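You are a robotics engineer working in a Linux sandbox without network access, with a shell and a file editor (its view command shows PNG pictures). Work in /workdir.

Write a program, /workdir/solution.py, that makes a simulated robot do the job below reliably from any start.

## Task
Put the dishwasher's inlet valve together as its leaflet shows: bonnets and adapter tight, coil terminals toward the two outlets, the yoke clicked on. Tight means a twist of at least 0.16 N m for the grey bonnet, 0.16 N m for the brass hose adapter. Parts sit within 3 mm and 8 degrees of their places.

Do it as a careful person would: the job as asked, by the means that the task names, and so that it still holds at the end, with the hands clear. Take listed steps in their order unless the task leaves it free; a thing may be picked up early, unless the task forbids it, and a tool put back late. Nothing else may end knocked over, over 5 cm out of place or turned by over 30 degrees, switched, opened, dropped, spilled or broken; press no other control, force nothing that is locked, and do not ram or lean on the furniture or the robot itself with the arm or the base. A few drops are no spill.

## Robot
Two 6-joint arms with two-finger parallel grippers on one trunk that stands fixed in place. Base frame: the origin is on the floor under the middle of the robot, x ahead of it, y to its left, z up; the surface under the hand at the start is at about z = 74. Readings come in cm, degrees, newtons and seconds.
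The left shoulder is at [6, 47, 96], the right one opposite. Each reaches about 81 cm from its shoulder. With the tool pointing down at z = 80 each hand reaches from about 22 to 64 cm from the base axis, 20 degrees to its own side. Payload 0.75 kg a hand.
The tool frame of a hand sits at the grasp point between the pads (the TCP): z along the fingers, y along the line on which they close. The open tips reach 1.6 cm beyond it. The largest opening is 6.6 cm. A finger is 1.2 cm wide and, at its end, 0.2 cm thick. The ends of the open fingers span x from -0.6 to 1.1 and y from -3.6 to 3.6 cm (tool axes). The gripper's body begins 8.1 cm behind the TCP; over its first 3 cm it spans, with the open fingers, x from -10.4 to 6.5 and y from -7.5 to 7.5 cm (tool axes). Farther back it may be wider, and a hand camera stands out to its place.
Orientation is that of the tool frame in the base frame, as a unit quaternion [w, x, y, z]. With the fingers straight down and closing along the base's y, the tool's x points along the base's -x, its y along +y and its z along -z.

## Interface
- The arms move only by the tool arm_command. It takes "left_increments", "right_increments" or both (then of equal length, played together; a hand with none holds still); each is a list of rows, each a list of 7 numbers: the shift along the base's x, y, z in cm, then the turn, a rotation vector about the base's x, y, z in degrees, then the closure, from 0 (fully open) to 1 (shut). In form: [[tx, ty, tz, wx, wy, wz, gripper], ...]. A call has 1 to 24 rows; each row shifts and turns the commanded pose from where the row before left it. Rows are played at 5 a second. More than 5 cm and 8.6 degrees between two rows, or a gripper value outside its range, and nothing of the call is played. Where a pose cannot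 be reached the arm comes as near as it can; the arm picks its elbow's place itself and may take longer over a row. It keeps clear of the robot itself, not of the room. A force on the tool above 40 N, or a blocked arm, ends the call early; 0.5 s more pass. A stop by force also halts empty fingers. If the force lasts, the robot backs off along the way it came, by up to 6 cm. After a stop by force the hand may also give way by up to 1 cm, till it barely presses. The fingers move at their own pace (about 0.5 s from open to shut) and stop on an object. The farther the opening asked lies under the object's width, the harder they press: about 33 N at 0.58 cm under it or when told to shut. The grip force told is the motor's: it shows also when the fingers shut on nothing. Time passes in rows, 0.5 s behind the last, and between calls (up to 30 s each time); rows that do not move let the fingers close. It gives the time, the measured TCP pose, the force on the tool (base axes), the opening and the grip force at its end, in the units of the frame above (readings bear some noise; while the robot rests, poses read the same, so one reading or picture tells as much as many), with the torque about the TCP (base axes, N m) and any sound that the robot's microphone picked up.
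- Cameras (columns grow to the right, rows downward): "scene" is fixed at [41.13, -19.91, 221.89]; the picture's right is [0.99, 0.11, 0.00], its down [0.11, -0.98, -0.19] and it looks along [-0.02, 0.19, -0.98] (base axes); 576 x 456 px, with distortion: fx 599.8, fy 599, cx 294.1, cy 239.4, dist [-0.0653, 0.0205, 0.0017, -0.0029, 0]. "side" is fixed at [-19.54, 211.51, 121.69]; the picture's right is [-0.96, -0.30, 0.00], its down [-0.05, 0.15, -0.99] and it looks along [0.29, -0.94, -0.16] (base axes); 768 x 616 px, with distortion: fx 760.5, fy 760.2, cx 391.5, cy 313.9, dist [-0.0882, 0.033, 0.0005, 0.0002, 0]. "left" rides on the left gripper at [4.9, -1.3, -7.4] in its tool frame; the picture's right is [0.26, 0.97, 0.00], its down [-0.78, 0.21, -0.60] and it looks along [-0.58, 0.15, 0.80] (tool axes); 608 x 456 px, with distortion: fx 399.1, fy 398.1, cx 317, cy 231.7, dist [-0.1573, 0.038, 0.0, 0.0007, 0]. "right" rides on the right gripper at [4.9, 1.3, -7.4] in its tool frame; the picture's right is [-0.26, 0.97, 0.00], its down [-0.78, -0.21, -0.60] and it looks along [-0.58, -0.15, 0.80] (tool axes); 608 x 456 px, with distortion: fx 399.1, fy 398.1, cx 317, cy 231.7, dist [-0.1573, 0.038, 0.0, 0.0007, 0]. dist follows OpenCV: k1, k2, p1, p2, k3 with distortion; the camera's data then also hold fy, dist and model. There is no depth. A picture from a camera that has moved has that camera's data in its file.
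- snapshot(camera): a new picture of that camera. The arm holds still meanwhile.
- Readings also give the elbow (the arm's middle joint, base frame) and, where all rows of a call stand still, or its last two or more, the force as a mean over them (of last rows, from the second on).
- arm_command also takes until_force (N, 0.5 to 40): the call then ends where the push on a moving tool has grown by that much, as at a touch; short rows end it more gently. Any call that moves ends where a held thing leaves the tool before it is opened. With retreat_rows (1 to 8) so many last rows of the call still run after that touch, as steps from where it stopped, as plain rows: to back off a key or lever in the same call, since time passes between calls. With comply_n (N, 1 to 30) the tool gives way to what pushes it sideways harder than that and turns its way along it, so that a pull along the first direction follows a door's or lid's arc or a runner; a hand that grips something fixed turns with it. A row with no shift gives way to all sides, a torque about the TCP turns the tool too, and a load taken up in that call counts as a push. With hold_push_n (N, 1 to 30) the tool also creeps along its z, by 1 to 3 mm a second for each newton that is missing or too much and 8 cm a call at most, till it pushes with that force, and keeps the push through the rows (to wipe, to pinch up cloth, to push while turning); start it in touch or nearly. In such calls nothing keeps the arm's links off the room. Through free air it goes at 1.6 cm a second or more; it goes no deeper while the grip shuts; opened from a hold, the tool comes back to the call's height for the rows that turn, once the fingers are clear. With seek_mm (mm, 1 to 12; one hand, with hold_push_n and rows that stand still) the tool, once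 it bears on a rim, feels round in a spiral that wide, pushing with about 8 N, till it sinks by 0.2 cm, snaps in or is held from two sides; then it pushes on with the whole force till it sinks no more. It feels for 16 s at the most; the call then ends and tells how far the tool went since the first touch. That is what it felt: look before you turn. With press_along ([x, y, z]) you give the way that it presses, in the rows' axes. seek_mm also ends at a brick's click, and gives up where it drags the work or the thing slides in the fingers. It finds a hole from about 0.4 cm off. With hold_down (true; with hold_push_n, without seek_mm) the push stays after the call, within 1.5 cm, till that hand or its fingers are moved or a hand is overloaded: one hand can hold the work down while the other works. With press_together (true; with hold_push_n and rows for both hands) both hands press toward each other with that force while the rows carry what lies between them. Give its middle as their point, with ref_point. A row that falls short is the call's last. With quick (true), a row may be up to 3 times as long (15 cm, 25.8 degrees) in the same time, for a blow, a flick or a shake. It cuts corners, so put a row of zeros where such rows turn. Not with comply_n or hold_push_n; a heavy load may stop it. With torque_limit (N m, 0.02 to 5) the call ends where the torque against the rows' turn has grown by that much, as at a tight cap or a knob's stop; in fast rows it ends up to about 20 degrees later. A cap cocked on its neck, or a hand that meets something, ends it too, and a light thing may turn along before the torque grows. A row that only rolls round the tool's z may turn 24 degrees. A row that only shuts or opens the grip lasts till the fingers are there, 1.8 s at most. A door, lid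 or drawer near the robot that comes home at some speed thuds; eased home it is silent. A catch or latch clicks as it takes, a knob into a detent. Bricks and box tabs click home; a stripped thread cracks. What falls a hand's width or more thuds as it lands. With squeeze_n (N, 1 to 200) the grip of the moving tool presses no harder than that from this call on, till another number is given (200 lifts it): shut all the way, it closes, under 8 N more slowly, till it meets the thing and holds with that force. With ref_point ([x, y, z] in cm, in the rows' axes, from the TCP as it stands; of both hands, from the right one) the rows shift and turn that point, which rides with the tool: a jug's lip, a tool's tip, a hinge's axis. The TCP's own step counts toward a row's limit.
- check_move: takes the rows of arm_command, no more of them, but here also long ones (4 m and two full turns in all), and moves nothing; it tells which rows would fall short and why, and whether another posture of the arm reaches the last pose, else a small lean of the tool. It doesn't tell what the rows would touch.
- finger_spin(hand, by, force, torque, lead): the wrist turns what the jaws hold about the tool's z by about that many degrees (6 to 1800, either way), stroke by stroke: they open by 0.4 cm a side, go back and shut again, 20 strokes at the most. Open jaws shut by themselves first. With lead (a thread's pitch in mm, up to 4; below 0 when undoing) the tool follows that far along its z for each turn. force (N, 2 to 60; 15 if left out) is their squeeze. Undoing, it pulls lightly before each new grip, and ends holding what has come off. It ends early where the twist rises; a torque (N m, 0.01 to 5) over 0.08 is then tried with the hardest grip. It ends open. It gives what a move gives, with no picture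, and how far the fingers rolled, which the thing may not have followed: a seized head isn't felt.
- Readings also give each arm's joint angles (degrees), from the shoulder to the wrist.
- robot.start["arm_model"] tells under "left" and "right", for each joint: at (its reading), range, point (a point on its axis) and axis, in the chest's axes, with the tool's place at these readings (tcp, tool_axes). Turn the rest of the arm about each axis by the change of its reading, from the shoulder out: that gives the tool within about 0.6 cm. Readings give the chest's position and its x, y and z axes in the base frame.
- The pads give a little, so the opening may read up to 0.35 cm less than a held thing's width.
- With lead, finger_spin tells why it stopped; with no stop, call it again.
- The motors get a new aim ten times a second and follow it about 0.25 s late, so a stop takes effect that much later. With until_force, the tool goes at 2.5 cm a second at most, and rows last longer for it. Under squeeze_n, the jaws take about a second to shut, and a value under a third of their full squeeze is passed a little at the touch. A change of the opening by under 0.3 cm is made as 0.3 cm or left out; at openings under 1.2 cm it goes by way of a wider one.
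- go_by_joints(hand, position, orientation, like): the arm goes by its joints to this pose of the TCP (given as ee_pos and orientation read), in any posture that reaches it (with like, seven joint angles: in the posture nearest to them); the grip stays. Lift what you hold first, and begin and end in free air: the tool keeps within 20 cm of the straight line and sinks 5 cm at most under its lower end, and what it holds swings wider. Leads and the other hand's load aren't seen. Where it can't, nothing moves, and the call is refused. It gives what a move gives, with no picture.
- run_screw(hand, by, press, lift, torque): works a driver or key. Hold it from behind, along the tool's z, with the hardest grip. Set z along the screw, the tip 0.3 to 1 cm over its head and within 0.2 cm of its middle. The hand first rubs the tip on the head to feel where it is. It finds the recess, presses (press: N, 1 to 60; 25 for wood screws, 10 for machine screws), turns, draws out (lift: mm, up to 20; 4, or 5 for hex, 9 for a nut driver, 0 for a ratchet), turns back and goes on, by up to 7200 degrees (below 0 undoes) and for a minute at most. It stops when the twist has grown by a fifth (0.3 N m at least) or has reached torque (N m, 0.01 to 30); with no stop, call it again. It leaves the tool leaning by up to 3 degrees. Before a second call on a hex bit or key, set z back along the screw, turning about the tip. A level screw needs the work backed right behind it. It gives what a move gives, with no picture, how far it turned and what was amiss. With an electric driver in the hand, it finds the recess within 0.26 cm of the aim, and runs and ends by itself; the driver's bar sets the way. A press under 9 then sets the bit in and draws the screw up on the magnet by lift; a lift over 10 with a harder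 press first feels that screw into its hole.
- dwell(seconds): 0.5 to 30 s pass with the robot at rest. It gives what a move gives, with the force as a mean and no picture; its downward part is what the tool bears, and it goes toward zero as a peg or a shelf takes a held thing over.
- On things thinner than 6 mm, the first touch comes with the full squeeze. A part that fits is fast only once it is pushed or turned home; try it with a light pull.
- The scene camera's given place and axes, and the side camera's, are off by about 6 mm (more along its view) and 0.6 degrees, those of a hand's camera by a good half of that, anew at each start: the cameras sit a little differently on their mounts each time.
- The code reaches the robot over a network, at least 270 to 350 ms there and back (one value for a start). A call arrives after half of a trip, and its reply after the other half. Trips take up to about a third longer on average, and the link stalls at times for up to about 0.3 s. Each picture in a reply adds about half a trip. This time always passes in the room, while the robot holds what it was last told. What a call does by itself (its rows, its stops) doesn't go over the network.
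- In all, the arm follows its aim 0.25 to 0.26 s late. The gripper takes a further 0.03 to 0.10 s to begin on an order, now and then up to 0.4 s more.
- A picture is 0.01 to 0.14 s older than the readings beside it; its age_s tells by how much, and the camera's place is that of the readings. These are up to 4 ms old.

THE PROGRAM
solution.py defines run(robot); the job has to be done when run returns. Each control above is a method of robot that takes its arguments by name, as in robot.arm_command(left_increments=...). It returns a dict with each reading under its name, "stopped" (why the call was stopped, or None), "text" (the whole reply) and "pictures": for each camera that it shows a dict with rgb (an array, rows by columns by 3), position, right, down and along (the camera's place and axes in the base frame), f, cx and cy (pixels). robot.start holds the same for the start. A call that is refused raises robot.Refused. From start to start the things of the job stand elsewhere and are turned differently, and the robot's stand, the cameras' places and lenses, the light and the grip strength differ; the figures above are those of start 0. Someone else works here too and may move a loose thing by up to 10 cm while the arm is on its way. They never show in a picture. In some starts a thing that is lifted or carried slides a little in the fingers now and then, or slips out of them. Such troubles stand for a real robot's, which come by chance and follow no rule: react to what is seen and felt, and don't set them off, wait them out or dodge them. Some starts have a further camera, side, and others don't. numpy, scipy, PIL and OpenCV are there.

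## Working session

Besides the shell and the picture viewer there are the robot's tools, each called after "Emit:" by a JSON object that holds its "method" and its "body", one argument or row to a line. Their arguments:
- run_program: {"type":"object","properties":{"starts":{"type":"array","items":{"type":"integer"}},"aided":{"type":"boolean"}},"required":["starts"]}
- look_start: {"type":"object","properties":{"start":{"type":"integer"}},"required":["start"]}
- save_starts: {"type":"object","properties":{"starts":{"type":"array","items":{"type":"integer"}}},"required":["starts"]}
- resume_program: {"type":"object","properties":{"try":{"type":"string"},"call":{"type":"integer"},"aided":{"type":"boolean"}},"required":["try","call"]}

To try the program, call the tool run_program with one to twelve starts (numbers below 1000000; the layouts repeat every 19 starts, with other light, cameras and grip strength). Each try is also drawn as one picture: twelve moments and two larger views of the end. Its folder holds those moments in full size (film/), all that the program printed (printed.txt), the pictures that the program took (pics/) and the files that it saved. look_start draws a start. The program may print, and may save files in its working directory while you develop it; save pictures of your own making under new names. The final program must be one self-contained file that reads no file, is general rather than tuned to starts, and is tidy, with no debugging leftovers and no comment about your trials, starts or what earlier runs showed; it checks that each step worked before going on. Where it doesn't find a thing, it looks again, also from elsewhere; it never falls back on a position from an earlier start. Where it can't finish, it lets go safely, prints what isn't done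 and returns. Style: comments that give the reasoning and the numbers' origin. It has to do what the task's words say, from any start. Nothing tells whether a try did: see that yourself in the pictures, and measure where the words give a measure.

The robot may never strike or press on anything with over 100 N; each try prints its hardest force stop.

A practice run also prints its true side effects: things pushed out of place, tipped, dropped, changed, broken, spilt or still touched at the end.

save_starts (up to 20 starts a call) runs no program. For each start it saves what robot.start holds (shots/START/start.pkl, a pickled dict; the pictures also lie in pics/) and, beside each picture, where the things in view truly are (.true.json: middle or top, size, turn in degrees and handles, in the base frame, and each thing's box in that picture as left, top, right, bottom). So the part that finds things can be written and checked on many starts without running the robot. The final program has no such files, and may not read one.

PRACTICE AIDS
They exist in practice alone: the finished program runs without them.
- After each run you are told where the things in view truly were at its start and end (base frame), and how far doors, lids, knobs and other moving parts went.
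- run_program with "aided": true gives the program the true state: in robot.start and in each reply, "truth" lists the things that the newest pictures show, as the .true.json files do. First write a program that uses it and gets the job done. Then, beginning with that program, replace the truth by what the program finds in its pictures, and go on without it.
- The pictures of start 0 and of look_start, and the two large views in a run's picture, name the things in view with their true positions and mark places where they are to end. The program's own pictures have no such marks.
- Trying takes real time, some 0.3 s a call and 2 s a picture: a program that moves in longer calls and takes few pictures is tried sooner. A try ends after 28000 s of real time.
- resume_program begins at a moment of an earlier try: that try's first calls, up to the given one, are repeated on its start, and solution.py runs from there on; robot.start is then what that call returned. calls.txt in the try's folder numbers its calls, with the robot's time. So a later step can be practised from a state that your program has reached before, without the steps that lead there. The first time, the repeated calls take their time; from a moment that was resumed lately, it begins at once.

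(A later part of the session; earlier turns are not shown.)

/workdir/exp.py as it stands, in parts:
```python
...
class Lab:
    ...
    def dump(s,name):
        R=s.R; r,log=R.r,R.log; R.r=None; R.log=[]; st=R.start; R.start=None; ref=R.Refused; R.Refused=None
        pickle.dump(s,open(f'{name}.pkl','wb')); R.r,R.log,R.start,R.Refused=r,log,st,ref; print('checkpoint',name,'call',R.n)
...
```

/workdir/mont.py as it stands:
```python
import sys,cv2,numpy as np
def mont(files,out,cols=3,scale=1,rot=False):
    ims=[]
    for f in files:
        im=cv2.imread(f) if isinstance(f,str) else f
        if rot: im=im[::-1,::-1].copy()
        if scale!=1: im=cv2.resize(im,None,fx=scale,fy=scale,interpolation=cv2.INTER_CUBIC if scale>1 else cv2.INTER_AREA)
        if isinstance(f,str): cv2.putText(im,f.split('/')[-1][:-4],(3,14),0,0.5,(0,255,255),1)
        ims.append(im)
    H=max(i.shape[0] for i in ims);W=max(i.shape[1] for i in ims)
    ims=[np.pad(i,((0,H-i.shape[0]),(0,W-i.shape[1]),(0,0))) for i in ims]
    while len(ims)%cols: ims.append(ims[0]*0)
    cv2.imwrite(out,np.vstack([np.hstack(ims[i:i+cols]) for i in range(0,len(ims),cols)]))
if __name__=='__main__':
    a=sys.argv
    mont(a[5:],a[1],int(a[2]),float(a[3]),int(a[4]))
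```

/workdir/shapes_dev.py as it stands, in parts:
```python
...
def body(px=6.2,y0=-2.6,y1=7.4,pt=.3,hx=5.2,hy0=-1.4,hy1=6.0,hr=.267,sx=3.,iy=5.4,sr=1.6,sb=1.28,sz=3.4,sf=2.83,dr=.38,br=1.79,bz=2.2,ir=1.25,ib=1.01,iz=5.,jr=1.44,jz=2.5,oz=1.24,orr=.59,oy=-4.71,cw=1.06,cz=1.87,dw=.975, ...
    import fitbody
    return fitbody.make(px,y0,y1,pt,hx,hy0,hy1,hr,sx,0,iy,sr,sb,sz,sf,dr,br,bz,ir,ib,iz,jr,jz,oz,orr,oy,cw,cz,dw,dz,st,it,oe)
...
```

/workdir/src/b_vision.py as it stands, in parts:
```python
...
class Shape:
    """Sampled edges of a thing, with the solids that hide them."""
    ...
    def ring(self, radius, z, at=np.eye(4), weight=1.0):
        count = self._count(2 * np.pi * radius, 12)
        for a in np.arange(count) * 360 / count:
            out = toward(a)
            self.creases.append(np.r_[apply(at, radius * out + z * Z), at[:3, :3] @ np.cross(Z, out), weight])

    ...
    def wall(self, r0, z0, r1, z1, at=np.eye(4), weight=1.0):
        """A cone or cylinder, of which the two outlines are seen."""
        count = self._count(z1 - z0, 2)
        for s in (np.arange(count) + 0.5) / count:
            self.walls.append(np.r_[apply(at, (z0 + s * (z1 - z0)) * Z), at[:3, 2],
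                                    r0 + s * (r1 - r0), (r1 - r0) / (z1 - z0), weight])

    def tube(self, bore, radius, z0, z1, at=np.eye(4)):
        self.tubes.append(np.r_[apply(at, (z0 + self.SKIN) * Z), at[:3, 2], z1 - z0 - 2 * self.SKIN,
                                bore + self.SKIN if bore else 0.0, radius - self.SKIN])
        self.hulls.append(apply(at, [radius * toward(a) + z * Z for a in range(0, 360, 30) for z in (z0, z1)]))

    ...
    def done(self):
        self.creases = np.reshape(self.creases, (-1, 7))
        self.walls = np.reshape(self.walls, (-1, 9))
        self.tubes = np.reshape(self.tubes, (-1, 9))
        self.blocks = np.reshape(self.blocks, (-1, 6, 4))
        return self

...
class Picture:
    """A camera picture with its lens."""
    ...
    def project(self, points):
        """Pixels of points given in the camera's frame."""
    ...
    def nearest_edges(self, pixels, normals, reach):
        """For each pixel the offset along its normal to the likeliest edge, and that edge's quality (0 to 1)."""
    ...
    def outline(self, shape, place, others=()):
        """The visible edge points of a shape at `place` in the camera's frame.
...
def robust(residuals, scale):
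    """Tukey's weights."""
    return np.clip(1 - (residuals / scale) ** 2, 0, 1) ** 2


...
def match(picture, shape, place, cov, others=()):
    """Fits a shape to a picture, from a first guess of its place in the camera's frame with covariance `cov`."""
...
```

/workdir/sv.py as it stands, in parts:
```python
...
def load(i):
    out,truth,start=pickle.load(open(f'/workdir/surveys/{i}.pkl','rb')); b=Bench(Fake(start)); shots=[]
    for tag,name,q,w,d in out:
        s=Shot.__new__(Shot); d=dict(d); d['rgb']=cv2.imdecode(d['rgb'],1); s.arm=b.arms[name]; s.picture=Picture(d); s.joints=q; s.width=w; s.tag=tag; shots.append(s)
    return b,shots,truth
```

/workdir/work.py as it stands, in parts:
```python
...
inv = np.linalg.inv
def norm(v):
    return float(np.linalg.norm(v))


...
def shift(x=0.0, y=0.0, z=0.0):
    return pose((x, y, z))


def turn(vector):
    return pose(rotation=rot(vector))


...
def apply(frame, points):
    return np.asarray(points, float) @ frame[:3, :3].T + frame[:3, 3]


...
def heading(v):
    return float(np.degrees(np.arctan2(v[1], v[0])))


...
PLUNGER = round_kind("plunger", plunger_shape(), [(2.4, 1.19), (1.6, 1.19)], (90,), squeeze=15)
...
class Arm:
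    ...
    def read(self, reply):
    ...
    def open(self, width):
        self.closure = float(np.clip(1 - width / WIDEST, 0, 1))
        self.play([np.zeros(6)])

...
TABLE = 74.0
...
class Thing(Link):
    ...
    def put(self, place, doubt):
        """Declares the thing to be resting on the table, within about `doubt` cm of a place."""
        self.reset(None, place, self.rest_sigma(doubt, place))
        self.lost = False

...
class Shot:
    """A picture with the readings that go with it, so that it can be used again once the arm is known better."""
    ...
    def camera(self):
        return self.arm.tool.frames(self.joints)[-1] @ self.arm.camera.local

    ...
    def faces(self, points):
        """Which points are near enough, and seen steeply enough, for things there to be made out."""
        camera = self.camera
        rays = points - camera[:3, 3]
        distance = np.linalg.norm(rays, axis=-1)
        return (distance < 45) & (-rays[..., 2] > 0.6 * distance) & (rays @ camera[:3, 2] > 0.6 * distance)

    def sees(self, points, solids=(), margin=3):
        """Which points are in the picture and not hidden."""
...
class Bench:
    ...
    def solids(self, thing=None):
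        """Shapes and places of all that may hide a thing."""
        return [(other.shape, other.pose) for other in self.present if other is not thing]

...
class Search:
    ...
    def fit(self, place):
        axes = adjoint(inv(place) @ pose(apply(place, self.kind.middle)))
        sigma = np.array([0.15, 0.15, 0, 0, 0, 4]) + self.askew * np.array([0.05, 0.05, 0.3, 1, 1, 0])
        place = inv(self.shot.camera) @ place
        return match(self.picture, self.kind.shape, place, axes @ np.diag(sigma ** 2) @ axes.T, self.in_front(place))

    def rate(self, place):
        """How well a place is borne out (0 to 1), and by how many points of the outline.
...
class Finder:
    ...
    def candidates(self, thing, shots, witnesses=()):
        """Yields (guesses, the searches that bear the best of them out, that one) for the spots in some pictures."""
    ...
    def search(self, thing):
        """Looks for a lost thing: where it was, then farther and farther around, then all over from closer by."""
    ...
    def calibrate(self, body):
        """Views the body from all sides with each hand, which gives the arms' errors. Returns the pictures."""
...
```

View /workdir/v/a.png

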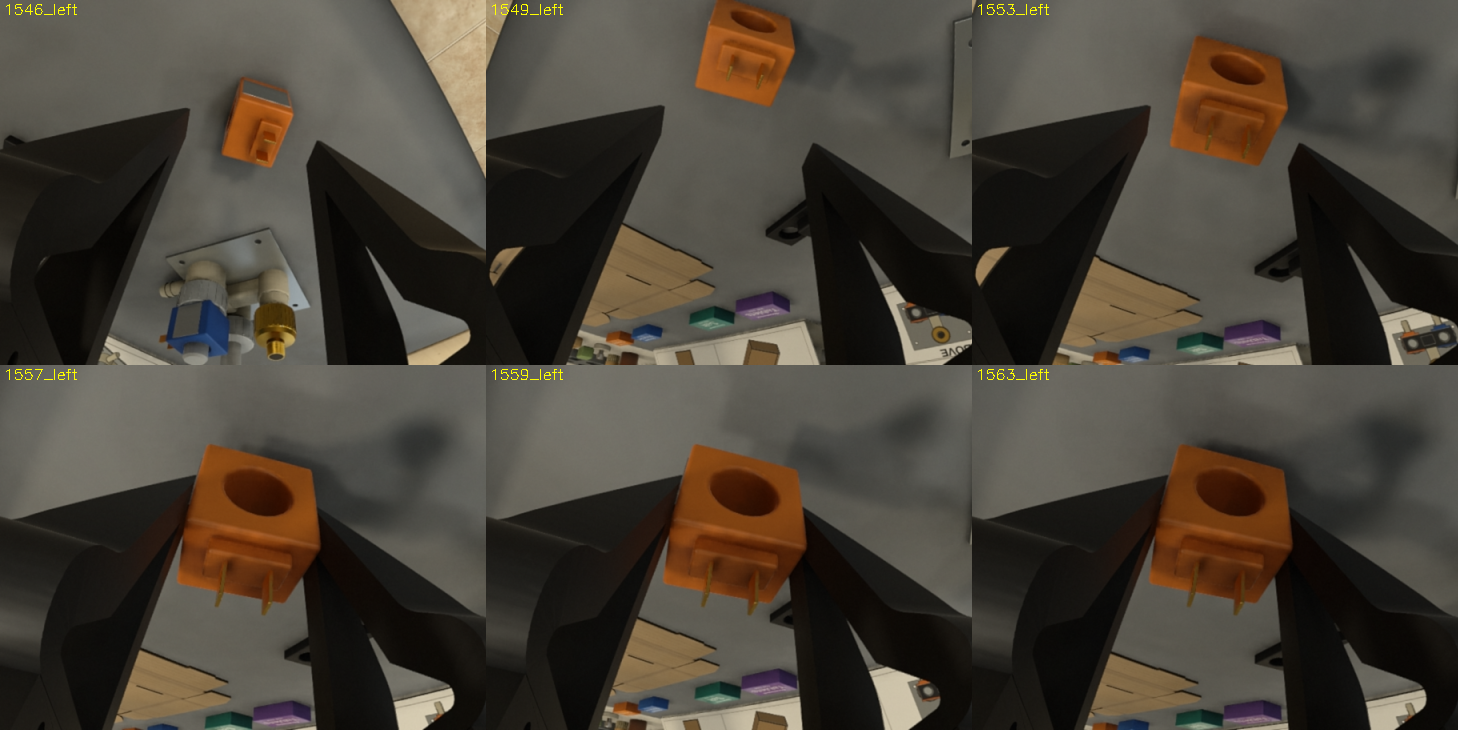

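```bash
cd /workdir; ls runs/036_start2/pics/*.png | sed 's/.*\///' | sort -n | awk -F_ '$1>725 && $1<785' | tr '\n' ' '; ls runs/036_start2/pics/*.png | sed 's/.*\///' | sort -n | head -12 | tr '\n' ' '; grep snapshot runs/036_start2/calls.txt | head -8 | tr '\n' ';'
```

```text
731_left.png 736_left.png 743_left.png 757_left.png 761_left.png 764_left.png 768_left.png 772_left.png 778_left.png 783_left.png 000_left.png 000_right.png 000_scene.png 000_side.png 005_left.png 007_left.png 010_left.png 012_left.png 015_left.png 017_left.png 020_left.png 024_right.png 4 7.5 s snapshot;6 10.7 s snapshot;8 14.5 s snapshot;10 19.0 s snapshot;12 24.2 s snapshot;14 29.0 s snapshot;16 32.8 s snapshot;19 42.7 s snapshot;
```

```bash
cd /workdir; cat > rp.py <<'E'
"""pictures of a run by call number"""
import glob,json,sys,cv2,numpy as np
from mont import mont
def files(run):
    calls=[int(l.split()[0]) for l in open(f'/workdir/runs/{run}/calls.txt') if 'snapshot' in l]
    F=sorted((f for f in glob.glob(f'/workdir/runs/{run}/pics/*.png') if not f.split('/')[-1].startswith('000')),key=lambda f:int(f.split('/')[-1].split('_')[0]))
    return dict(zip(calls,F))
def data(f):
    d=json.load(open(f[:-4]+'.json')); d['rgb']=cv2.imread(f)[:,:,::-1]; return d
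if __name__=='__main__':
    F=files(sys.argv[1]); ims=[]
    for c in sys.argv[4:]:
        im=cv2.imread(F[int(c)]); cv2.putText(im,c,(3,20),0,.7,(0,255,255),2); ims.append(im)
    mont(ims,'/workdir/v/a.png',int(sys.argv[2]),float(sys.argv[3]))
E
python3 rp.py 036_start2 3 0.7 745 748 754 760 775 879
```

```text
(no output)
```

View /workdir/v/a.png

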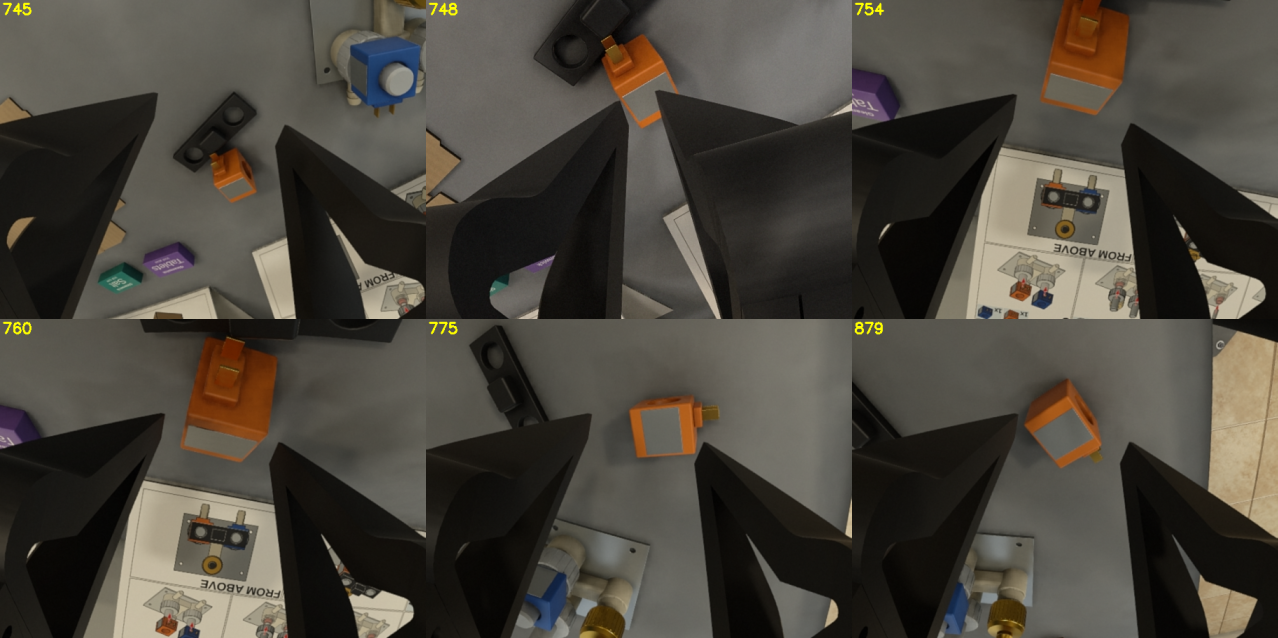

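```bash
cd /workdir; python3 mont.py v/a.png 3 0.75 0 runs/036_start5/miss_411_plunger.png runs/036_start5/miss_445_plunger.png runs/036_start5/miss_590_plunger.png runs/036_start17/miss_463_plunger.png runs/036_start17/miss_483_plunger.png runs/036_start9/miss_117_plunger.png; sed -n '219,246p' runs/036_start5/log.txt | cut -c1-150; sed -n '268,295p' runs/036_start17/log.txt | cut -c1-150
```

```text
  [408] diaphragm True s0.79v0.72 d [-0.1  0.5  0.1] err[0.5 2.  0. ] tilt 0/0
== [408] t=1239 done diaphragm [ 2.97 -0.    2.8 ] true [ 3.05 -0.04  3.6 ] t0 y-168 body[40.3, 9.1] -92.0
 [408] to grip plunger left at [40.59 18.3  76.  ] tilt 0 pitch 0
  [411] plunger False s0.31v1.00 s0.30v1.00 d [0. 0. 0.] err[-1.1  2.   0. ] tilt 0/0
!! [411] Setback: the plunger isn't where it should be.
 [411] to relocate plunger [40.59 18.3  76.  ]
 [434] find plunger True [40.6  18.34 76.  ] err[-1.   2.4  0. ] tilt 0/0
 [434] relocated plunger lost=False [40.6  18.34 76.  ] err[-1.   2.4  0. ] tilt 0/0
 [434] to grip plunger left at [40.6  18.34 76.  ] tilt 0 pitch 0
  [437] plunger False s0.29v1.00 s0.32v1.00 d [0. 0. 0.] err[-1.   2.4  0. ] tilt 0/0
!! [437] Setback: the plunger isn't where it should be.
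 [437] to relocate plunger [40.6  18.34 76.  ]
 [441] find plunger True [40.63 18.34 76.  ] err[-0.7  2.4  0. ] tilt 0/0
 [441] relocated plunger lost=False [40.63 18.34 76.  ] err[-0.7  2.4  0. ] tilt 0/0
 [441] to grip plunger left at [40.63 18.34 76.  ] tilt 0 pitch 0
  [445] plunger False s0.30v1.00 s0.37v0.99 d [0. 0. 0.] err[-0.7  2.4  0. ] tilt 0/0
!! [445] Setback: the plunger isn't where it should be.
 [445] to relocate plunger [40.63 18.34 76.  ]
 [449] find plunger True [40.57 18.32 75.98] err[-1.3  2.2 -0.2] tilt 0/0
 [449] relocated plunger lost=False [40.57 18.32 75.98] err[-1.3  2.2 -0.2] tilt 0/0
 [449] to grip plunger left at [40.57 18.32 75.98] tilt 0 pitch 0
  [452] plunger True s0.42v1.00 s0.43v1.00 d [ 0.2  0.1 -0. ] err[-1.1  2.3 -0.3] tilt 0/0
  [457] aimed [0.6 0.9 0.2]
  [458] plunger False s0.36v1.00 s0.39v1.00 d [0. 0. 0.] err[-1.1  2.3 -0.3] tilt 0/0
!! [458] Setback: the plunger isn't where it should be.
 [458] to relocate plunger [40.59 18.33 75.97]
 [539] find plunger True [40.6  18.31 76.  ] err[-1.1  2.1 -0. ] tilt 0/0
 [539] relocated plunger lost=False [40.6  18.31 76.  ] err[-1.1  2.1 -0. ] tilt 0/0
  [460] plunger True s0.69v0.95 d [-0.   0.1 -0.2] err[-4.8 -2.2 -0.2] tilt 0/0
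== [460] t=1332 done plunger [-3.01 -0.01  3.58] true [-3.03 -0.08  5.6 ] t0 y78 body[34.8, -3.1] -105.0
 [460] to grip plunger left at [47.37 14.75 76.01] tilt 0 pitch 0
  [463] plunger False s0.33v1.00 s0.35v1.00 d [0. 0. 0.] err[-4.3 -2.5  0.1] tilt 0/0
!! [463] Setback: the plunger isn't where it should be.
 [463] to relocate plunger [47.37 14.75 76.01]
 [468] find plunger True [47.32 14.72 76.  ] err[-4.8 -2.8 -0. ] tilt 0/0
 [468] relocated plunger lost=False [47.32 14.72 76.  ] err[-4.8 -2.8 -0. ] tilt 0/0
 [468] to grip plunger left at [47.32 14.72 76.  ] tilt 0 pitch 0
  [471] plunger False s0.29v1.00 s0.32v1.00 d [0. 0. 0.] err[-4.8 -2.8 -0. ] tilt 0/0
!! [471] Setback: the plunger isn't where it should be.
 [471] to relocate plunger [47.32 14.72 76.  ]
 [480] find plunger True [47.35 14.7  75.99] err[-4.5 -3.  -0.1] tilt 0/0
 [480] relocated plunger lost=False [47.35 14.7  75.99] err[-4.5 -3.  -0.1] tilt 0/0
 [480] to grip plunger left at [47.35 14.7  75.99] tilt 0 pitch 0
  [483] plunger False s0.31v1.00 s0.31v1.00 d [0. 0. 0.] err[-4.5 -3.  -0.1] tilt 0/0
!! [483] Setback: the plunger isn't where it should be.
 [483] to relocate plunger [47.35 14.7  75.99]
 [487] find plunger True [47.39 14.73 76.  ] err[-4.1 -2.7 -0. ] tilt 0/0
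 [487] relocated plunger lost=False [47.39 14.73 76.  ] err[-4.1 -2.7 -0. ] tilt 0/0
 [487] to grip plunger left at [47.39 14.73 76.  ] tilt 0 pitch 0
  [491] plunger False s0.30v1.00 s0.29v1.00 d [0. 0. 0.] err[-4.1 -2.7 -0. ] tilt 0/0
!! [491] Setback: the plunger isn't where it should be.
 [491] to relocate plunger [47.39 14.73 76.  ]
 [505] find plunger True [47.39 14.72 76.  ] err[-4.1 -2.8  0. ] tilt 0/0
 [505] relocated plunger lost=False [47.39 14.72 76.  ] err[-4.1 -2.8  0. ] tilt 0/0
 [505] to grip plunger left at [47.39 14.72 76.  ] tilt 0 pitch 0
  [509] plunger True s0.44v1.00 s0.44v1.00 d [-0.1 -0.1 -0. ] err[-4.2 -2.9 -0. ] tilt 0/0
```

View /workdir/v/a.png

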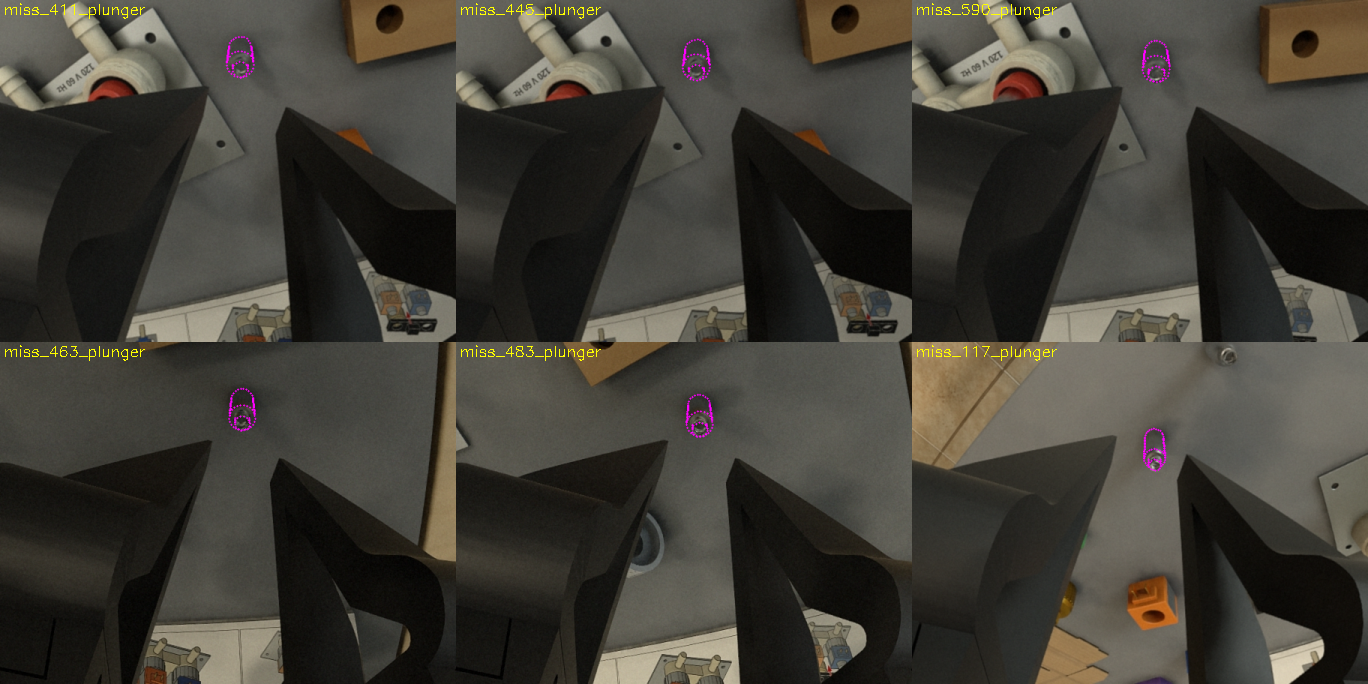

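```bash
cd /workdir; cat > t.py <<'E'
from rp import *
ims=[]
for run,calls in (('036_start5',(411,445,590,598)),('036_start17',(463,483)),('036_start9',(117,))):
    F=files(run)
    for c in calls:
        o=cv2.imread(f'runs/{run}/miss_{c}_plunger.png'); m=(o[...,1]==0)&(o[...,0]==255); v,u=np.nonzero(m); v,u=int(v.mean()),int(u.mean())
        im=cv2.imread(F[c])[v-40:v+40,u-25:u+25]; im=np.clip((im-im.mean())*2.2+120,0,255).astype(np.uint8)
        big=cv2.resize(im,None,fx=4,fy=4,interpolation=cv2.INTER_CUBIC); b2=big.copy()
        mm=cv2.erode(m.astype(np.uint8),cv2.getStructuringElement(cv2.MORPH_CROSS,(3,3)))[v-40:v+40,u-25:u+25]
        for y,x in zip(*np.nonzero(mm)): cv2.circle(b2,(4*x+2,4*y+2),1,(255,0,255),-1)
        ims.append(np.vstack([big,b2]))
mont(ims,'v/a.png',7)
E
python3 t.py
```

```text
(no output)
```

View /workdir/v/a.png

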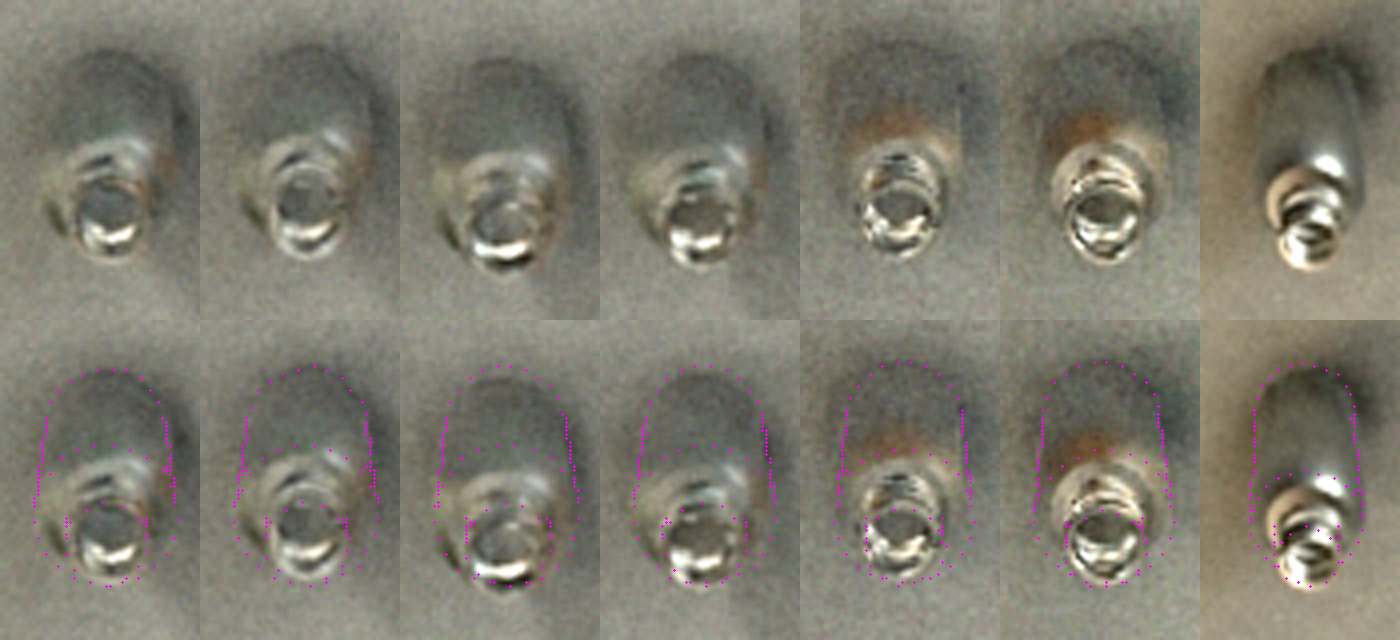

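```bash
cd /workdir; grep -n "plunger" runs/036_start6/log.txt | cut -c1-130 | head -24; sed -n '194,216p' runs/036_start6/log.txt | cut -c1-150; for p in "3 304" "9 306" "17 325"; do set -- $p; echo "-- $1"; sed -n "$(($2-9)),$(($2+9))p" runs/036_start$1/log.txt | grep -v "valve body" | cut -c1-150; done
```

```text
9: [108] find plunger block True [35.77 28.99 74.82] err[-1.3  2.9 -0. ] tilt 0/0
13: [120] find plunger True [43.98 13.09 76.  ] err[ 1.8  2.9 -0. ] tilt 0/0
14: [127] find plunger False [40.  5. 76.] err[-38. -78.   0.] tilt 0/0
18: [137] to relocate plunger [40.  5. 76.]
19: [312] relocated plunger lost=True [40.  5. 76.] err[-38. -78.   0.] tilt 0/0
245: [629] to grip plunger left at [44.03 13.   75.99] tilt 45 pitch 45
246:  [632] plunger True s0.48v0.57 s0.50v0.57 d [-0.2  0.  -0.1] err[ 2.   2.  -0.2] tilt 0/0
248:  [635] plunger True s0.47v0.95 s0.51v0.92 d [0.  0.  0.1] err[ 2.   2.1 -0.1] tilt 0/0
250: [637] gripped plunger left tilt 45 pitch 45 w 1.1/1.19 at [43.43 12.81 77.32] q [ -59.   45.   90.   59.   54. -122.]
251:  [639] plunger True s0.64v0.99 d [ 0.8  0.2 -0.2] err[ 2.7  2.9 -0.3] tilt 1/1
254:  [642] plunger True s0.56v0.98 s0.55v0.99 s0.55v0.99 d [ 0.1 -0.2 -0.1] err[ 3.7  2.5 -0.4] tilt 1/2
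257:  [648] plunger True s0.56v0.99 s0.56v0.99 s0.55v0.98 d [ 0.1 -0.1 -0. ] err[ 3.6  2.4 -0.4] tilt 0/1
260:  [654] plunger True s0.54v0.98 s0.52v0.98 s0.56v0.98 d [ 0.  -0.1 -0. ] err[ 4.1  2.  -0. ] tilt 1/1
263:  [656] plunger True s0.55v0.86 s0.54v0.85 s0.52v0.85 d [ 0.1 -0.1  0. ] err[ 3.7  2.  -0.2] tilt 1/1
266:  [659] plunger True s0.66v0.85 d [-0.1 -0.  -0.6] err[ 4.2  2.2 -0.3] tilt 0/0
267:== [659] t=2071 done plunger [-2.99  0.01  3.54] true [-2.92  0.1   5.6 ] t0 y82 body[40.6, -11.0] 91.0
268:!! [659] Setback: the plunger is nowhere to be seen.
269: [661] to relocate plunger [40.  5. 76.]
270: [701] find plunger True [55.06 37.87 76.  ] err[0.5 2.7 0. ] tilt 0/0
271: [701] relocated plunger lost=False [55.06 37.87 76.  ] err[0.5 2.7 0. ] tilt 0/0
272: [701] to grip plunger left at [55.06 37.87 76.  ] tilt 30 pitch 30
273:  [705] plunger True s0.63v0.74 d [-0.  0. -0.] err[0.5 2.7 0. ] tilt 0/0
275:  [709] plunger True s0.54v1.00 s0.51v1.00 d [-0.1  0.   0. ] err[0.4 2.7 0. ] tilt 0/0
277: [711] gripped plunger left tilt 30 pitch 30 w 1.08/1.19 at [54.89 37.8  77.55] q [ -22.   40.   93.   40.   46. -103.]
  [561] aimed [-1.2  1.4 -4.7]
  [562] valve body True s0.42v1.06 s0.42v1.06 d [-0.  -0.2 -0. ] err[ 2.7  2.3 -0. ] tilt 0/0
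  [562] diaphragm True s0.58v0.99 s0.58v0.99 s0.58v0.99 d [-0.1 -0.1 -0. ] err[ 3.3  2.7 -0. ] tilt 0/1
  [567] aimed [ 0.2 -0.1  1.2]
  [568] valve body True s0.52v1.08 s0.53v1.08 d [ 0. -0.  0.] err[ 2.7  2.3 -0. ] tilt 0/0
  [568] diaphragm True s0.62v0.99 s0.62v0.99 s0.62v0.99 d [-0. -0. -0.] err[ 3.8  2.2 -0. ] tilt 1/2
  [569] down 1.1 [-0.4  0.7 -0.8] F [-4.9  5.   3.4]
  [570] valve body True s0.44v1.05 s0.44v1.05 d [-0.3 -0.1  0. ] err[ 3.3  2.2 -0. ] tilt 0/0
  [570] diaphragm True s0.58v0.79 s0.69v0.89 s0.71v0.87 d [-0.7  0.2 11.8] err[ 2.3  2.7 12.1] tilt 5/2
!! [570] Setback: the diaphragm didn't enter its seat.
  [573] diaphragm True s0.70v0.87 d [ 0.  -1.5 -1. ] err[ 2.3  0.9 11. ] tilt 7/0
 [573] to set down
  [576] diaphragm True s0.17v0.64 s0.54v0.99 s0.54v0.99 d [10.5  2.3  2. ] err[3.  3.5 0.3] tilt 92/92
  [581] aimed [ 1.6 -1.7  4.9]
  [582] diaphragm True s0.53v0.99 s0.53v0.99 s0.53v0.99 d [ 0. -0.  0.] err[2.8 2.8 0.3] tilt 100/100
   <586> stopped in row 13 (left hand): the force on the tool passed its limit at 40 N (the readings are from after the
!! [586] Setback: the left arm was stopped: stopped in row 13 (left hand): the force on the tool passed its limit at 40 N (the readings are from after
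  [589] diaphragm True s0.54v0.99 s0.54v0.99 s0.54v0.99 d [-0. -0.  0.] err[2.5 3.  0.8] tilt 101/100
 [589] to insert
  [592] valve body True s0.75v0.87 d [-0.9  2.1  0. ] err[3.4 2.3 0. ] tilt 0/0
  [592] diaphragm True s0.60v0.99 s0.59v0.99 s0.59v0.99 d [-0. -0. -0.] err[3.2 2.7 0.5] tilt 1/0
  [597] aimed [ 0.6 -0.  -0.1]
  [598] valve body True s0.49v1.08 s0.49v1.08 d [ 0.1 -0.3 -0. ] err[ 3.5  2.  -0. ] tilt 0/0
-- 3
 [478] to insert
  [480] plunger True s0.57v0.98 s0.59v0.95 s0.59v0.95 d [-0.1 -0.1  0. ] err[ 2.2  1.2 -0.6] tilt 2/4
  [485] aimed [-0.7  0.5  0.3]
  [486] plunger True s0.57v0.98 s0.58v0.96 s0.58v0.96 d [-0.  0.  0.] err[ 1.7  0.9 -0.8] tilt 1/2
  [487] down 1.3 [ 1.8 -1.5  6.4] F [-2.4  2.2  8. ]
  [488] plunger True s0.56v0.95 s0.55v0.95 s0.55v0.95 d [-0.1 -0.1 -0.7] err[ 1.3  0.7 -1.2] tilt 1/2
!! [488] Setback: the plunger didn't enter its seat.
  [491] plunger True s0.56v0.97 s0.63v0.95 s0.63v0.96 d [-0.   0.   0.3] err[ 1.6  0.8 -1. ] tilt 1/2
 [491] to insert
  [493] plunger True s0.56v0.98 s0.56v0.95 s0.56v0.95 d [0.  0.  0.1] err[ 1.7  1.2 -0.9] tilt 1/1
  [498] aimed [ 0.  -0.5  0.7]
  [499] plunger True s0.57v0.98 s0.55v0.95 s0.54v0.95 d [-0.   0.   0.1] err[ 1.4  0.9 -0.2] tilt 0/1
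  [500] aimed [ 0.3 -0.1 -0.8]
-- 9
  [499] aimed [-0.   2.  -0.5]
  [500] plunger True s0.63v0.87 d [-0.  0.  0.] err[ 4.8 -8.  -0.1] tilt 0/1
  [504] aimed [ 0.1 -0.3 -0.1]
  [505] plunger True s0.65v0.87 d [-0.  0.  0.] err[ 4.7 -7.6  0.3] tilt 0/1
  [506] down 1.3 [ 2.7 -2.7  7.2] F [ 1.  -0.1  9.4]
  [507] plunger True s0.55v0.87 s0.65v0.88 s0.47v0.85 d [-0.7  0.6 -0.7] err[ 4.  -7.5 -0.9] tilt 2/2
!! [507] Setback: the plunger didn't enter its seat.
  [510] plunger True s0.68v0.88 d [ 0.4 -0.3  1.3] err[ 4.6 -8.   0.5] tilt 1/3
 [510] to insert
  [512] plunger True s0.68v0.88 d [ 0.  -0.  -0.1] err[ 3.7 -8.2  0.5] tilt 0/1
  [517] aimed [ 1.  -1.   0.3]
  [518] plunger True s0.67v0.88 d [ 0.   0.  -0.1] err[ 4.9 -8.   0.3] tilt 0/1
  [523] aimed [-1.   1.1  0.5]
-- 17
  [545] aimed [-0.1  0.4 -0.4]
  [546] plunger True s0.64v0.91 d [-0.  0.  0.] err[-4.7 -1.7 -0.6] tilt 0/1
  [551] aimed [ 0.4 -1.4  5.5]
  [552] plunger True s0.60v0.91 s0.60v0.92 s0.59v0.93 d [-0.  0.  0.] err[-4.9 -1.7 -0.7] tilt 1/1
  [553] down 1.3 [ 1.4 -2.6  6.8] F [ 1.1 -2.3  7.7]
  [554] plunger True s0.60v0.92 s0.62v0.88 s0.63v0.91 d [-0.   0.1  0. ] err[-5.2 -2.1 -0.6] tilt 1/1
!! [554] Setback: the plunger didn't enter its seat.
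  [557] plunger True s0.67v0.92 d [ 0.   0.  -0.1] err[-4.6 -1.9 -0.9] tilt 1/0
 [557] to insert
  [559] plunger True s0.58v0.92 s0.58v0.92 s0.33v0.96 d [-0.  -0.   0.3] err[-5.2 -2.3 -0.4] tilt 0/0
  [564] aimed [-0.5  1.  -4.4]
  [565] plunger True s0.58v0.91 s0.58v0.92 s0.58v0.92 d [-0.1 -0.1 -0.5] err[-5.1 -1.6 -1. ] tilt 1/0
  [568] aimed [ 0.2 -0.3  0.4]
```

```bash
cd /workdir; python3 rp.py 036_start6 2 0.8 582 570; cat > t.py <<'E'
import re,glob,numpy as np
np.set_printoptions(precision=2,suppress=True,linewidth=170)
A=[];D=[]
for f in glob.glob('runs/036_*/log.txt'):
    last=0;ctx='';tilt=0
    for l in open(f):
        m=re.search(r'\[(\d+)\]',l)
        if not m: continue
        n=int(m.group(1))
        if ' to ' in l: ctx=l.split(' to ')[1].split()[0]
        if 'to grip' in l: tilt=int(re.search(r'tilt (\d+)',l).group(1))
        if 'aimed' in l: A.append((ctx,tilt,n-last,np.array(re.search(r'aimed \[(.*)\]',l).group(1).split(),float)))
        if ' down ' in l and 'set down' not in l: D.append((ctx,tilt,float(l.split()[2]),np.array(re.search(r'down \S+ \[(.*?)\]',l).group(1).split(),float)))
        last=n
for ctx in ('grip','insert','set'):
  for lo,hi in ((0,5),(10,20),(25,35),(40,60)):
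    a=[x for x in A if x[0]==ctx and lo<=x[1]<=hi]; d=[x for x in D if x[0]==ctx and lo<=x[1]<=hi]
    if not a: continue
    e=np.array([x[3] for x in a]); k=np.array([x[2] for x in a]); g=np.array([x[3] for x in d])
    print(ctx,lo,'n',len(a),'strokes',np.bincount(k.clip(0,5))[1:],'|z|>2: %.2f'%(abs(e[:,2])>2).mean(),'xy',np.percentile(np.hypot(e[:,0],e[:,1]),[50,90]),' down n',len(d),'xy',np.percentile(np.hypot(g[:,0],g[:,1]),[50,90]),'z',np.percentile(g[:,2],[2,10,50,90,98]))
E
python3 t.py
```

```text
grip 0 n 351 strokes [  6 105 130  52  58] |z|>2: 0.01 xy [0.61 1.  ]  down n 330 xy [0.73 1.43] z [-1.84 -0.91 -0.1   1.    1.6 ]
grip 10 n 42 strokes [ 1 16  9  6 10] |z|>2: 0.07 xy [0.62 1.13]  down n 36 xy [0.96 1.6 ] z [-3.4  -1.95 -0.45  1.15  2.29]
grip 25 n 41 strokes [ 1  7 13  3 17] |z|>2: 0.10 xy [0.64 1.71]  down n 32 xy [1.62 2.95] z [-3.81 -3.38 -1.3   0.85  1.66]
grip 40 n 34 strokes [ 2  7  6  6 13] |z|>2: 0.15 xy [0.82 2.06]  down n 26 xy [1.46 2.61] z [-4.2  -3.65 -0.6   1.45  2.8 ]
insert 0 n 264 strokes [35 60 45 33 91] |z|>2: 0.03 xy [0.38 1.12]  down n 119 xy [0.51 1.17] z [-1.4  -0.72  0.2   1.8   2.4 ]
insert 10 n 42 strokes [ 8  3  5  4 22] |z|>2: 0.14 xy [0.39 1.26]  down n 16 xy [0.47 1.23] z [-0.61 -0.2   1.15  3.05 23.73]
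insert 25 n 36 strokes [ 4  7  3  3 19] |z|>2: 0.08 xy [0.38 1.48]  down n 15 xy [0.67 1.19] z [-1.02 -0.8   1.2   4.34  7.53]
insert 40 n 25 strokes [ 1  0  2  1 21] |z|>2: 0.08 xy [0.86 1.75]  down n 10 xy [0.87 1.71] z [-0.96 -0.82  1.05  4.06  5.93]
set 0 n 80 strokes [ 2 13 45 14  6] |z|>2: 0.01 xy [0.74 1.42]  down n 78 xy [0.89 1.61] z [0.15 0.3  0.8  1.23 4.02]
set 10 n 17 strokes [2 6 4 4 1] |z|>2: 0.06 xy [0.63 1.68]  down n 17 xy [1.12 2.34] z [-0.31  0.36  1.3   2.12  2.5 ]
set 25 n 14 strokes [0 6 5 2 1] |z|>2: 0.00 xy [0.98 1.81]  down n 14 xy [0.78 1.49] z [-0.1  -0.01  0.45  1.04  1.1 ]
set 40 n 17 strokes [1 8 2 2 4] |z|>2: 0.12 xy [1.3  1.95]  down n 14 xy [0.92 1.66] z [0.08 0.39 0.8  1.65 2.02]
```

View /workdir/v/a.png

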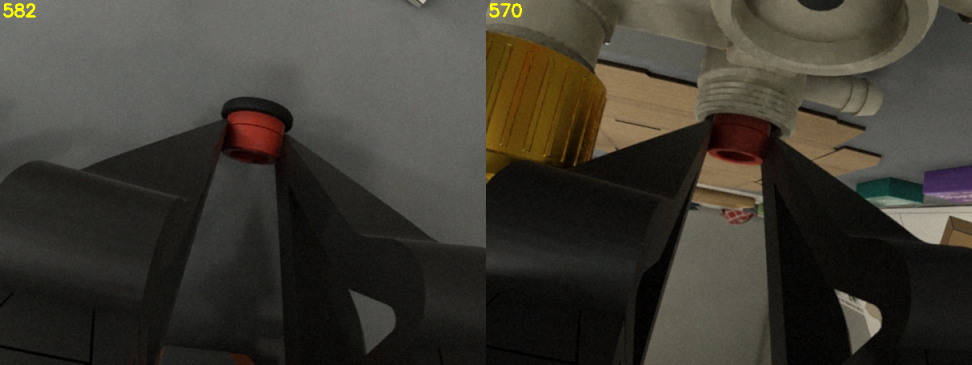

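```bash
cd /workdir; cp -r src /tmp/src_bak3; cat sv.py; cat > rb.py <<'E'
"""bench of an old run, calibrated from its pictures alone"""
from rp import *
from work import *
import pickle,re
np.set_printoptions(precision=2,suppress=True,linewidth=170)
class Fake:
    Refused=KeyError
    def __init__(s,start): s.start=start
    def snapshot(s,camera): return {'pictures':{camera:s.next}}
def shot_of(b,f,width=6.6):
    arm=b.arms[f[:-4].split('_')[-1]]; arm.robot.next=data(f); arm.width=width; return Shot(arm)
def bench_of(run):
    n=int(run.split('start')[1]); start=pickle.load(open(f'/workdir/shots/{n%19}/start.pkl','rb')); b=Bench(Fake(start)); F=files(run)
    L=open(f'/workdir/runs/{run}/log.txt').read(); end=int(re.search(r'\[(\d+)\] calibrated',L).group(1))
    fs=[F[c] for c in F if c<=end]; fi=Finder(b); shots=[shot_of(b,f) for f in fs[:-14]]
    place=next(search.shot.camera@search.fit(place).place for _,(search,),place in fi.candidates(b.body,shots) if search.rate(place)[0]>0.55)
    b.body.put(shift(*place[:2,3],TABLE)@turn(heading(place[:3,0])*Z),5.0); it=iter(fs[-14:]); fi.shoot=lambda *a:shot_of(b,next(it))
    shots+=fi.calibrate(b.body); return b,shots,F,L
E
cat > t.py <<'E'
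from rb import *
out=[]
for n in (1,2,3,4,5,6,7,8,9,11,15,17):
    run=f'036_start{n}'; b,shots,F,L=bench_of(run)
    P=[np.array(m.split(),float) for m in re.findall(r'find plunger True \[(.*?)\]',L)]
    Q=[]
    for p in P:
        if all(norm(p-q)>1 for q in Q) and len(Q)<2: Q.append(p)
    grips=[(int(c),np.array(m.split(),float)) for c,m in re.findall(r'\[(\d+)\] gripped plunger .* at \[(.*?)\] q',L)]
    for q in Q:
        until=min([c for c,g in grips if norm((g-q)[:2])<2] or [9999]); k=0
        near=[int(c) for c in re.findall(r'\[(\d+)\] plunger (?:True|False)',L)]
        for c,f in F.items():
            if c>=until: break
            if c>140 and c not in near and n!=6: continue
            d=json.load(open(f[:-4]+'.json')); 
            if norm(np.array(d['position'])-q)>45: continue
            s=shot_of(b,f,2.39 if c in near else 6.6); pl=shift(*q[:2],TABLE); pts=apply(pl,PLUNGER.points)
            if s.faces(pts).all() and s.sees(pts,b.solids(),8).all(): out.append((run,c,f,inv(s.camera)@pl,s.camera,c in near)); k+=1
        print(n,q,k,end='; ')
pickle.dump(out,open('plungers.pkl','wb')); print(len(out))
E
time python3 t.py
```

```text
"""offline survey data"""
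import pickle
from work import *
import work
from mont import mont
from shapes_dev import place_of
np.set_printoptions(precision=2,suppress=True,linewidth=170)
KINDS={'inlet valve body':BODY,'green flow restrictor':RESTRICTOR,'yellow strainer':STRAINER,'brass hose adapter':ADAPTER,'red diaphragm':DIAPHRAGM,'steel plunger':PLUNGER,'grey bonnet':BONNET,'blue coil':BLUE_COIL,'orange coil':ORANGE_COIL,'black yoke':YOKE,'plunger block':BLOCK}
class Fake:
    def __init__(s,start): s.start=start
def load(i):
    out,truth,start=pickle.load(open(f'/workdir/surveys/{i}.pkl','rb')); b=Bench(Fake(start)); shots=[]
    for tag,name,q,w,d in out:
        s=Shot.__new__(Shot); d=dict(d); d['rgb']=cv2.imdecode(d['rgb'],1); s.arm=b.arms[name]; s.picture=Picture(d); s.joints=q; s.width=w; s.tag=tag; shots.append(s)
    return b,shots,truth
1 [46.92 28.53 76.  ] 7; 1 [41.09 15.57 75.99] 9; 2 [49.07 37.77 76.  ] 6; 2 [60.51 29.11 76.  ] 6; 3 [59.97  5.82 76.  ] 7; 3 [63.63  6.97 76.  ] 5; 4 [33.93 27.4  76.  ] 4; 4 [39.81 10.93 76.  ] 9; 5 [30.3  -1.82 76.  ] 9; 5 [40.61 18.12 76.  ] 27; 6 [43.98 13.09 76.  ] 20; 6 [55.06 37.87 76.  ] 14; 7 [30.21  9.93 76.  ] 5; 7 [31.96 20.39 75.99] 9; 8 [33.07 27.3  76.  ] 6; 8 [27.42 14.68 75.98] 8; 9 [42.01 10.92 76.  ] 10; 9 [34.8   8.33 75.99] 7; 11 [47.64 35.71 76.  ] 4; 11 [67.59 35.34 75.99] 4; 15 [39.35 11.97 76.01] 9; 15 [61.31 21.88 76.  ] 6; 17 [48.43 22.01 76.02] 11; 17 [47.32 14.76 76.  ] 21; 223
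real	0m36.548s
user	0m34.411s
sys	0m0.680s
```

```bash
cd /workdir; cat > t.py <<'E'
from rb import *
V=pickle.load(open('plungers.pkl','rb')); ims=[]
cands={}
for r,z in [(.595,.08),(.595,3.15),(.55,3.2),(.5,3.2),(.45,3.2),(.4,3.2),(.33,3.3),(.33,3.5),(.33,3.7),(.36,3.92),(.33,3.92),(.3,3.95),(.26,3.95),(.22,3.95),(.18,3.95),(.15,3.95)]:
    s=Shape(.1); s.ring(r,z); s.tube(0,.59,0,3.15); s.tube(0,min(r,.3)-.02,3.1,3.8); cands['ring',r,z]=s.done()
for r,a,b in [(.595,.1,1.5),(.595,1.5,3.1),(.33,3.25,3.9),(.36,3.25,3.9)]:
    s=Shape(.1); s.wall(r,a,r,b); s.ring(.1,1); s.tube(0,.59,0,3.15); cands['wall',r,a]=s.done()
R={k:[] for k in cands}; S=[]; W=[]
for i,(run,c,f,pl,cam,near) in enumerate(V):
    p=Picture(data(f)); m=match(p,PLUNGER.shape,pl,np.diag(np.square([.05,.05,.02,.2,.2,.1]))); S.append((m.support,norm(pl[:3,3]),near,abs(pl[2,2]))); W.append((run,c,f,m.place,cam,near))
    for k,sh in cands.items():
        _,_,uv,n,w=p.outline(sh,m.place)
        if len(uv)>3:
            e,q=p.nearest_edges(uv,n,2); R[k].append((np.mean(q*robust(e,2.0)),norm(pl[:3,3])))
    if i%5==0:
        u,v=p.project(apply(m.place,(0,0,2.2))).astype(int); ims.append(cv2.getRectSubPix(p.rgb[:,:,::-1].copy(),(70,70),(float(u),float(v))))
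pickle.dump(W,open('plungers2.pkl','wb'))
for k,x in R.items():
    x=np.array(x); print(k,'near',np.percentile(x[x[:,1]<24,0],[10,50,90]),'far',np.percentile(x[x[:,1]>=24,0],[10,50,90]))
S=np.array(S); print(np.percentile(S[S[:,1]<24,0],[1,10,50,90]),np.percentile(S[S[:,1]>=24,0],[1,10,50,90]))
mont(ims,'v/a.png',9,2.2)
E
python3 t.py
```

```text
('ring', 0.595, 0.08) near [0.01 0.16 0.48] far [0.05 0.52 0.96]
('ring', 0.595, 3.15) near [0.08 0.21 0.34] far [0.11 0.25 0.45]
('ring', 0.55, 3.2) near [0.1  0.22 0.36] far [0.13 0.27 0.44]
('ring', 0.5, 3.2) near [0.1  0.24 0.39] far [0.12 0.28 0.5 ]
('ring', 0.45, 3.2) near [0.12 0.29 0.47] far [0.1  0.32 0.52]
('ring', 0.4, 3.2) near [0.1  0.31 0.45] far [0.11 0.32 0.57]
('ring', 0.33, 3.3) near [0.1  0.33 0.6 ] far [0.15 0.35 0.56]
('ring', 0.33, 3.5) near [0.09 0.33 0.55] far [0.16 0.38 0.58]
('ring', 0.33, 3.7) near [0.09 0.34 0.52] far [0.14 0.34 0.55]
('ring', 0.36, 3.92) near [0.11 0.3  0.54] far [0.18 0.39 0.66]
('ring', 0.33, 3.92) near [0.13 0.36 0.71] far [0.18 0.43 0.72]
('ring', 0.3, 3.95) near [0.09 0.32 0.59] far [0.15 0.43 0.68]
('ring', 0.26, 3.95) near [0.05 0.28 0.52] far [0.16 0.37 0.61]
('ring', 0.22, 3.95) near [0.08 0.3  0.49] far [0.12 0.32 0.55]
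('ring', 0.18, 3.95) near [0.06 0.24 0.46] far [0.1  0.29 0.55]
('ring', 0.15, 3.95) near [0.04 0.26 0.48] far [0.11 0.3  0.52]
('wall', 0.595, 0.1) near [0.   0.12 0.6 ] far [0.01 0.49 0.97]
('wall', 0.595, 1.5) near [0.05 0.21 0.81] far [0.03 0.58 0.94]
('wall', 0.33, 3.25) near [0.06 0.39 0.72] far [0.16 0.43 0.78]
('wall', 0.36, 3.25) near [0.08 0.26 0.51] far [0.13 0.36 0.69]
[0.03 0.12 0.27 0.57] [0.09 0.16 0.48 0.72]
```

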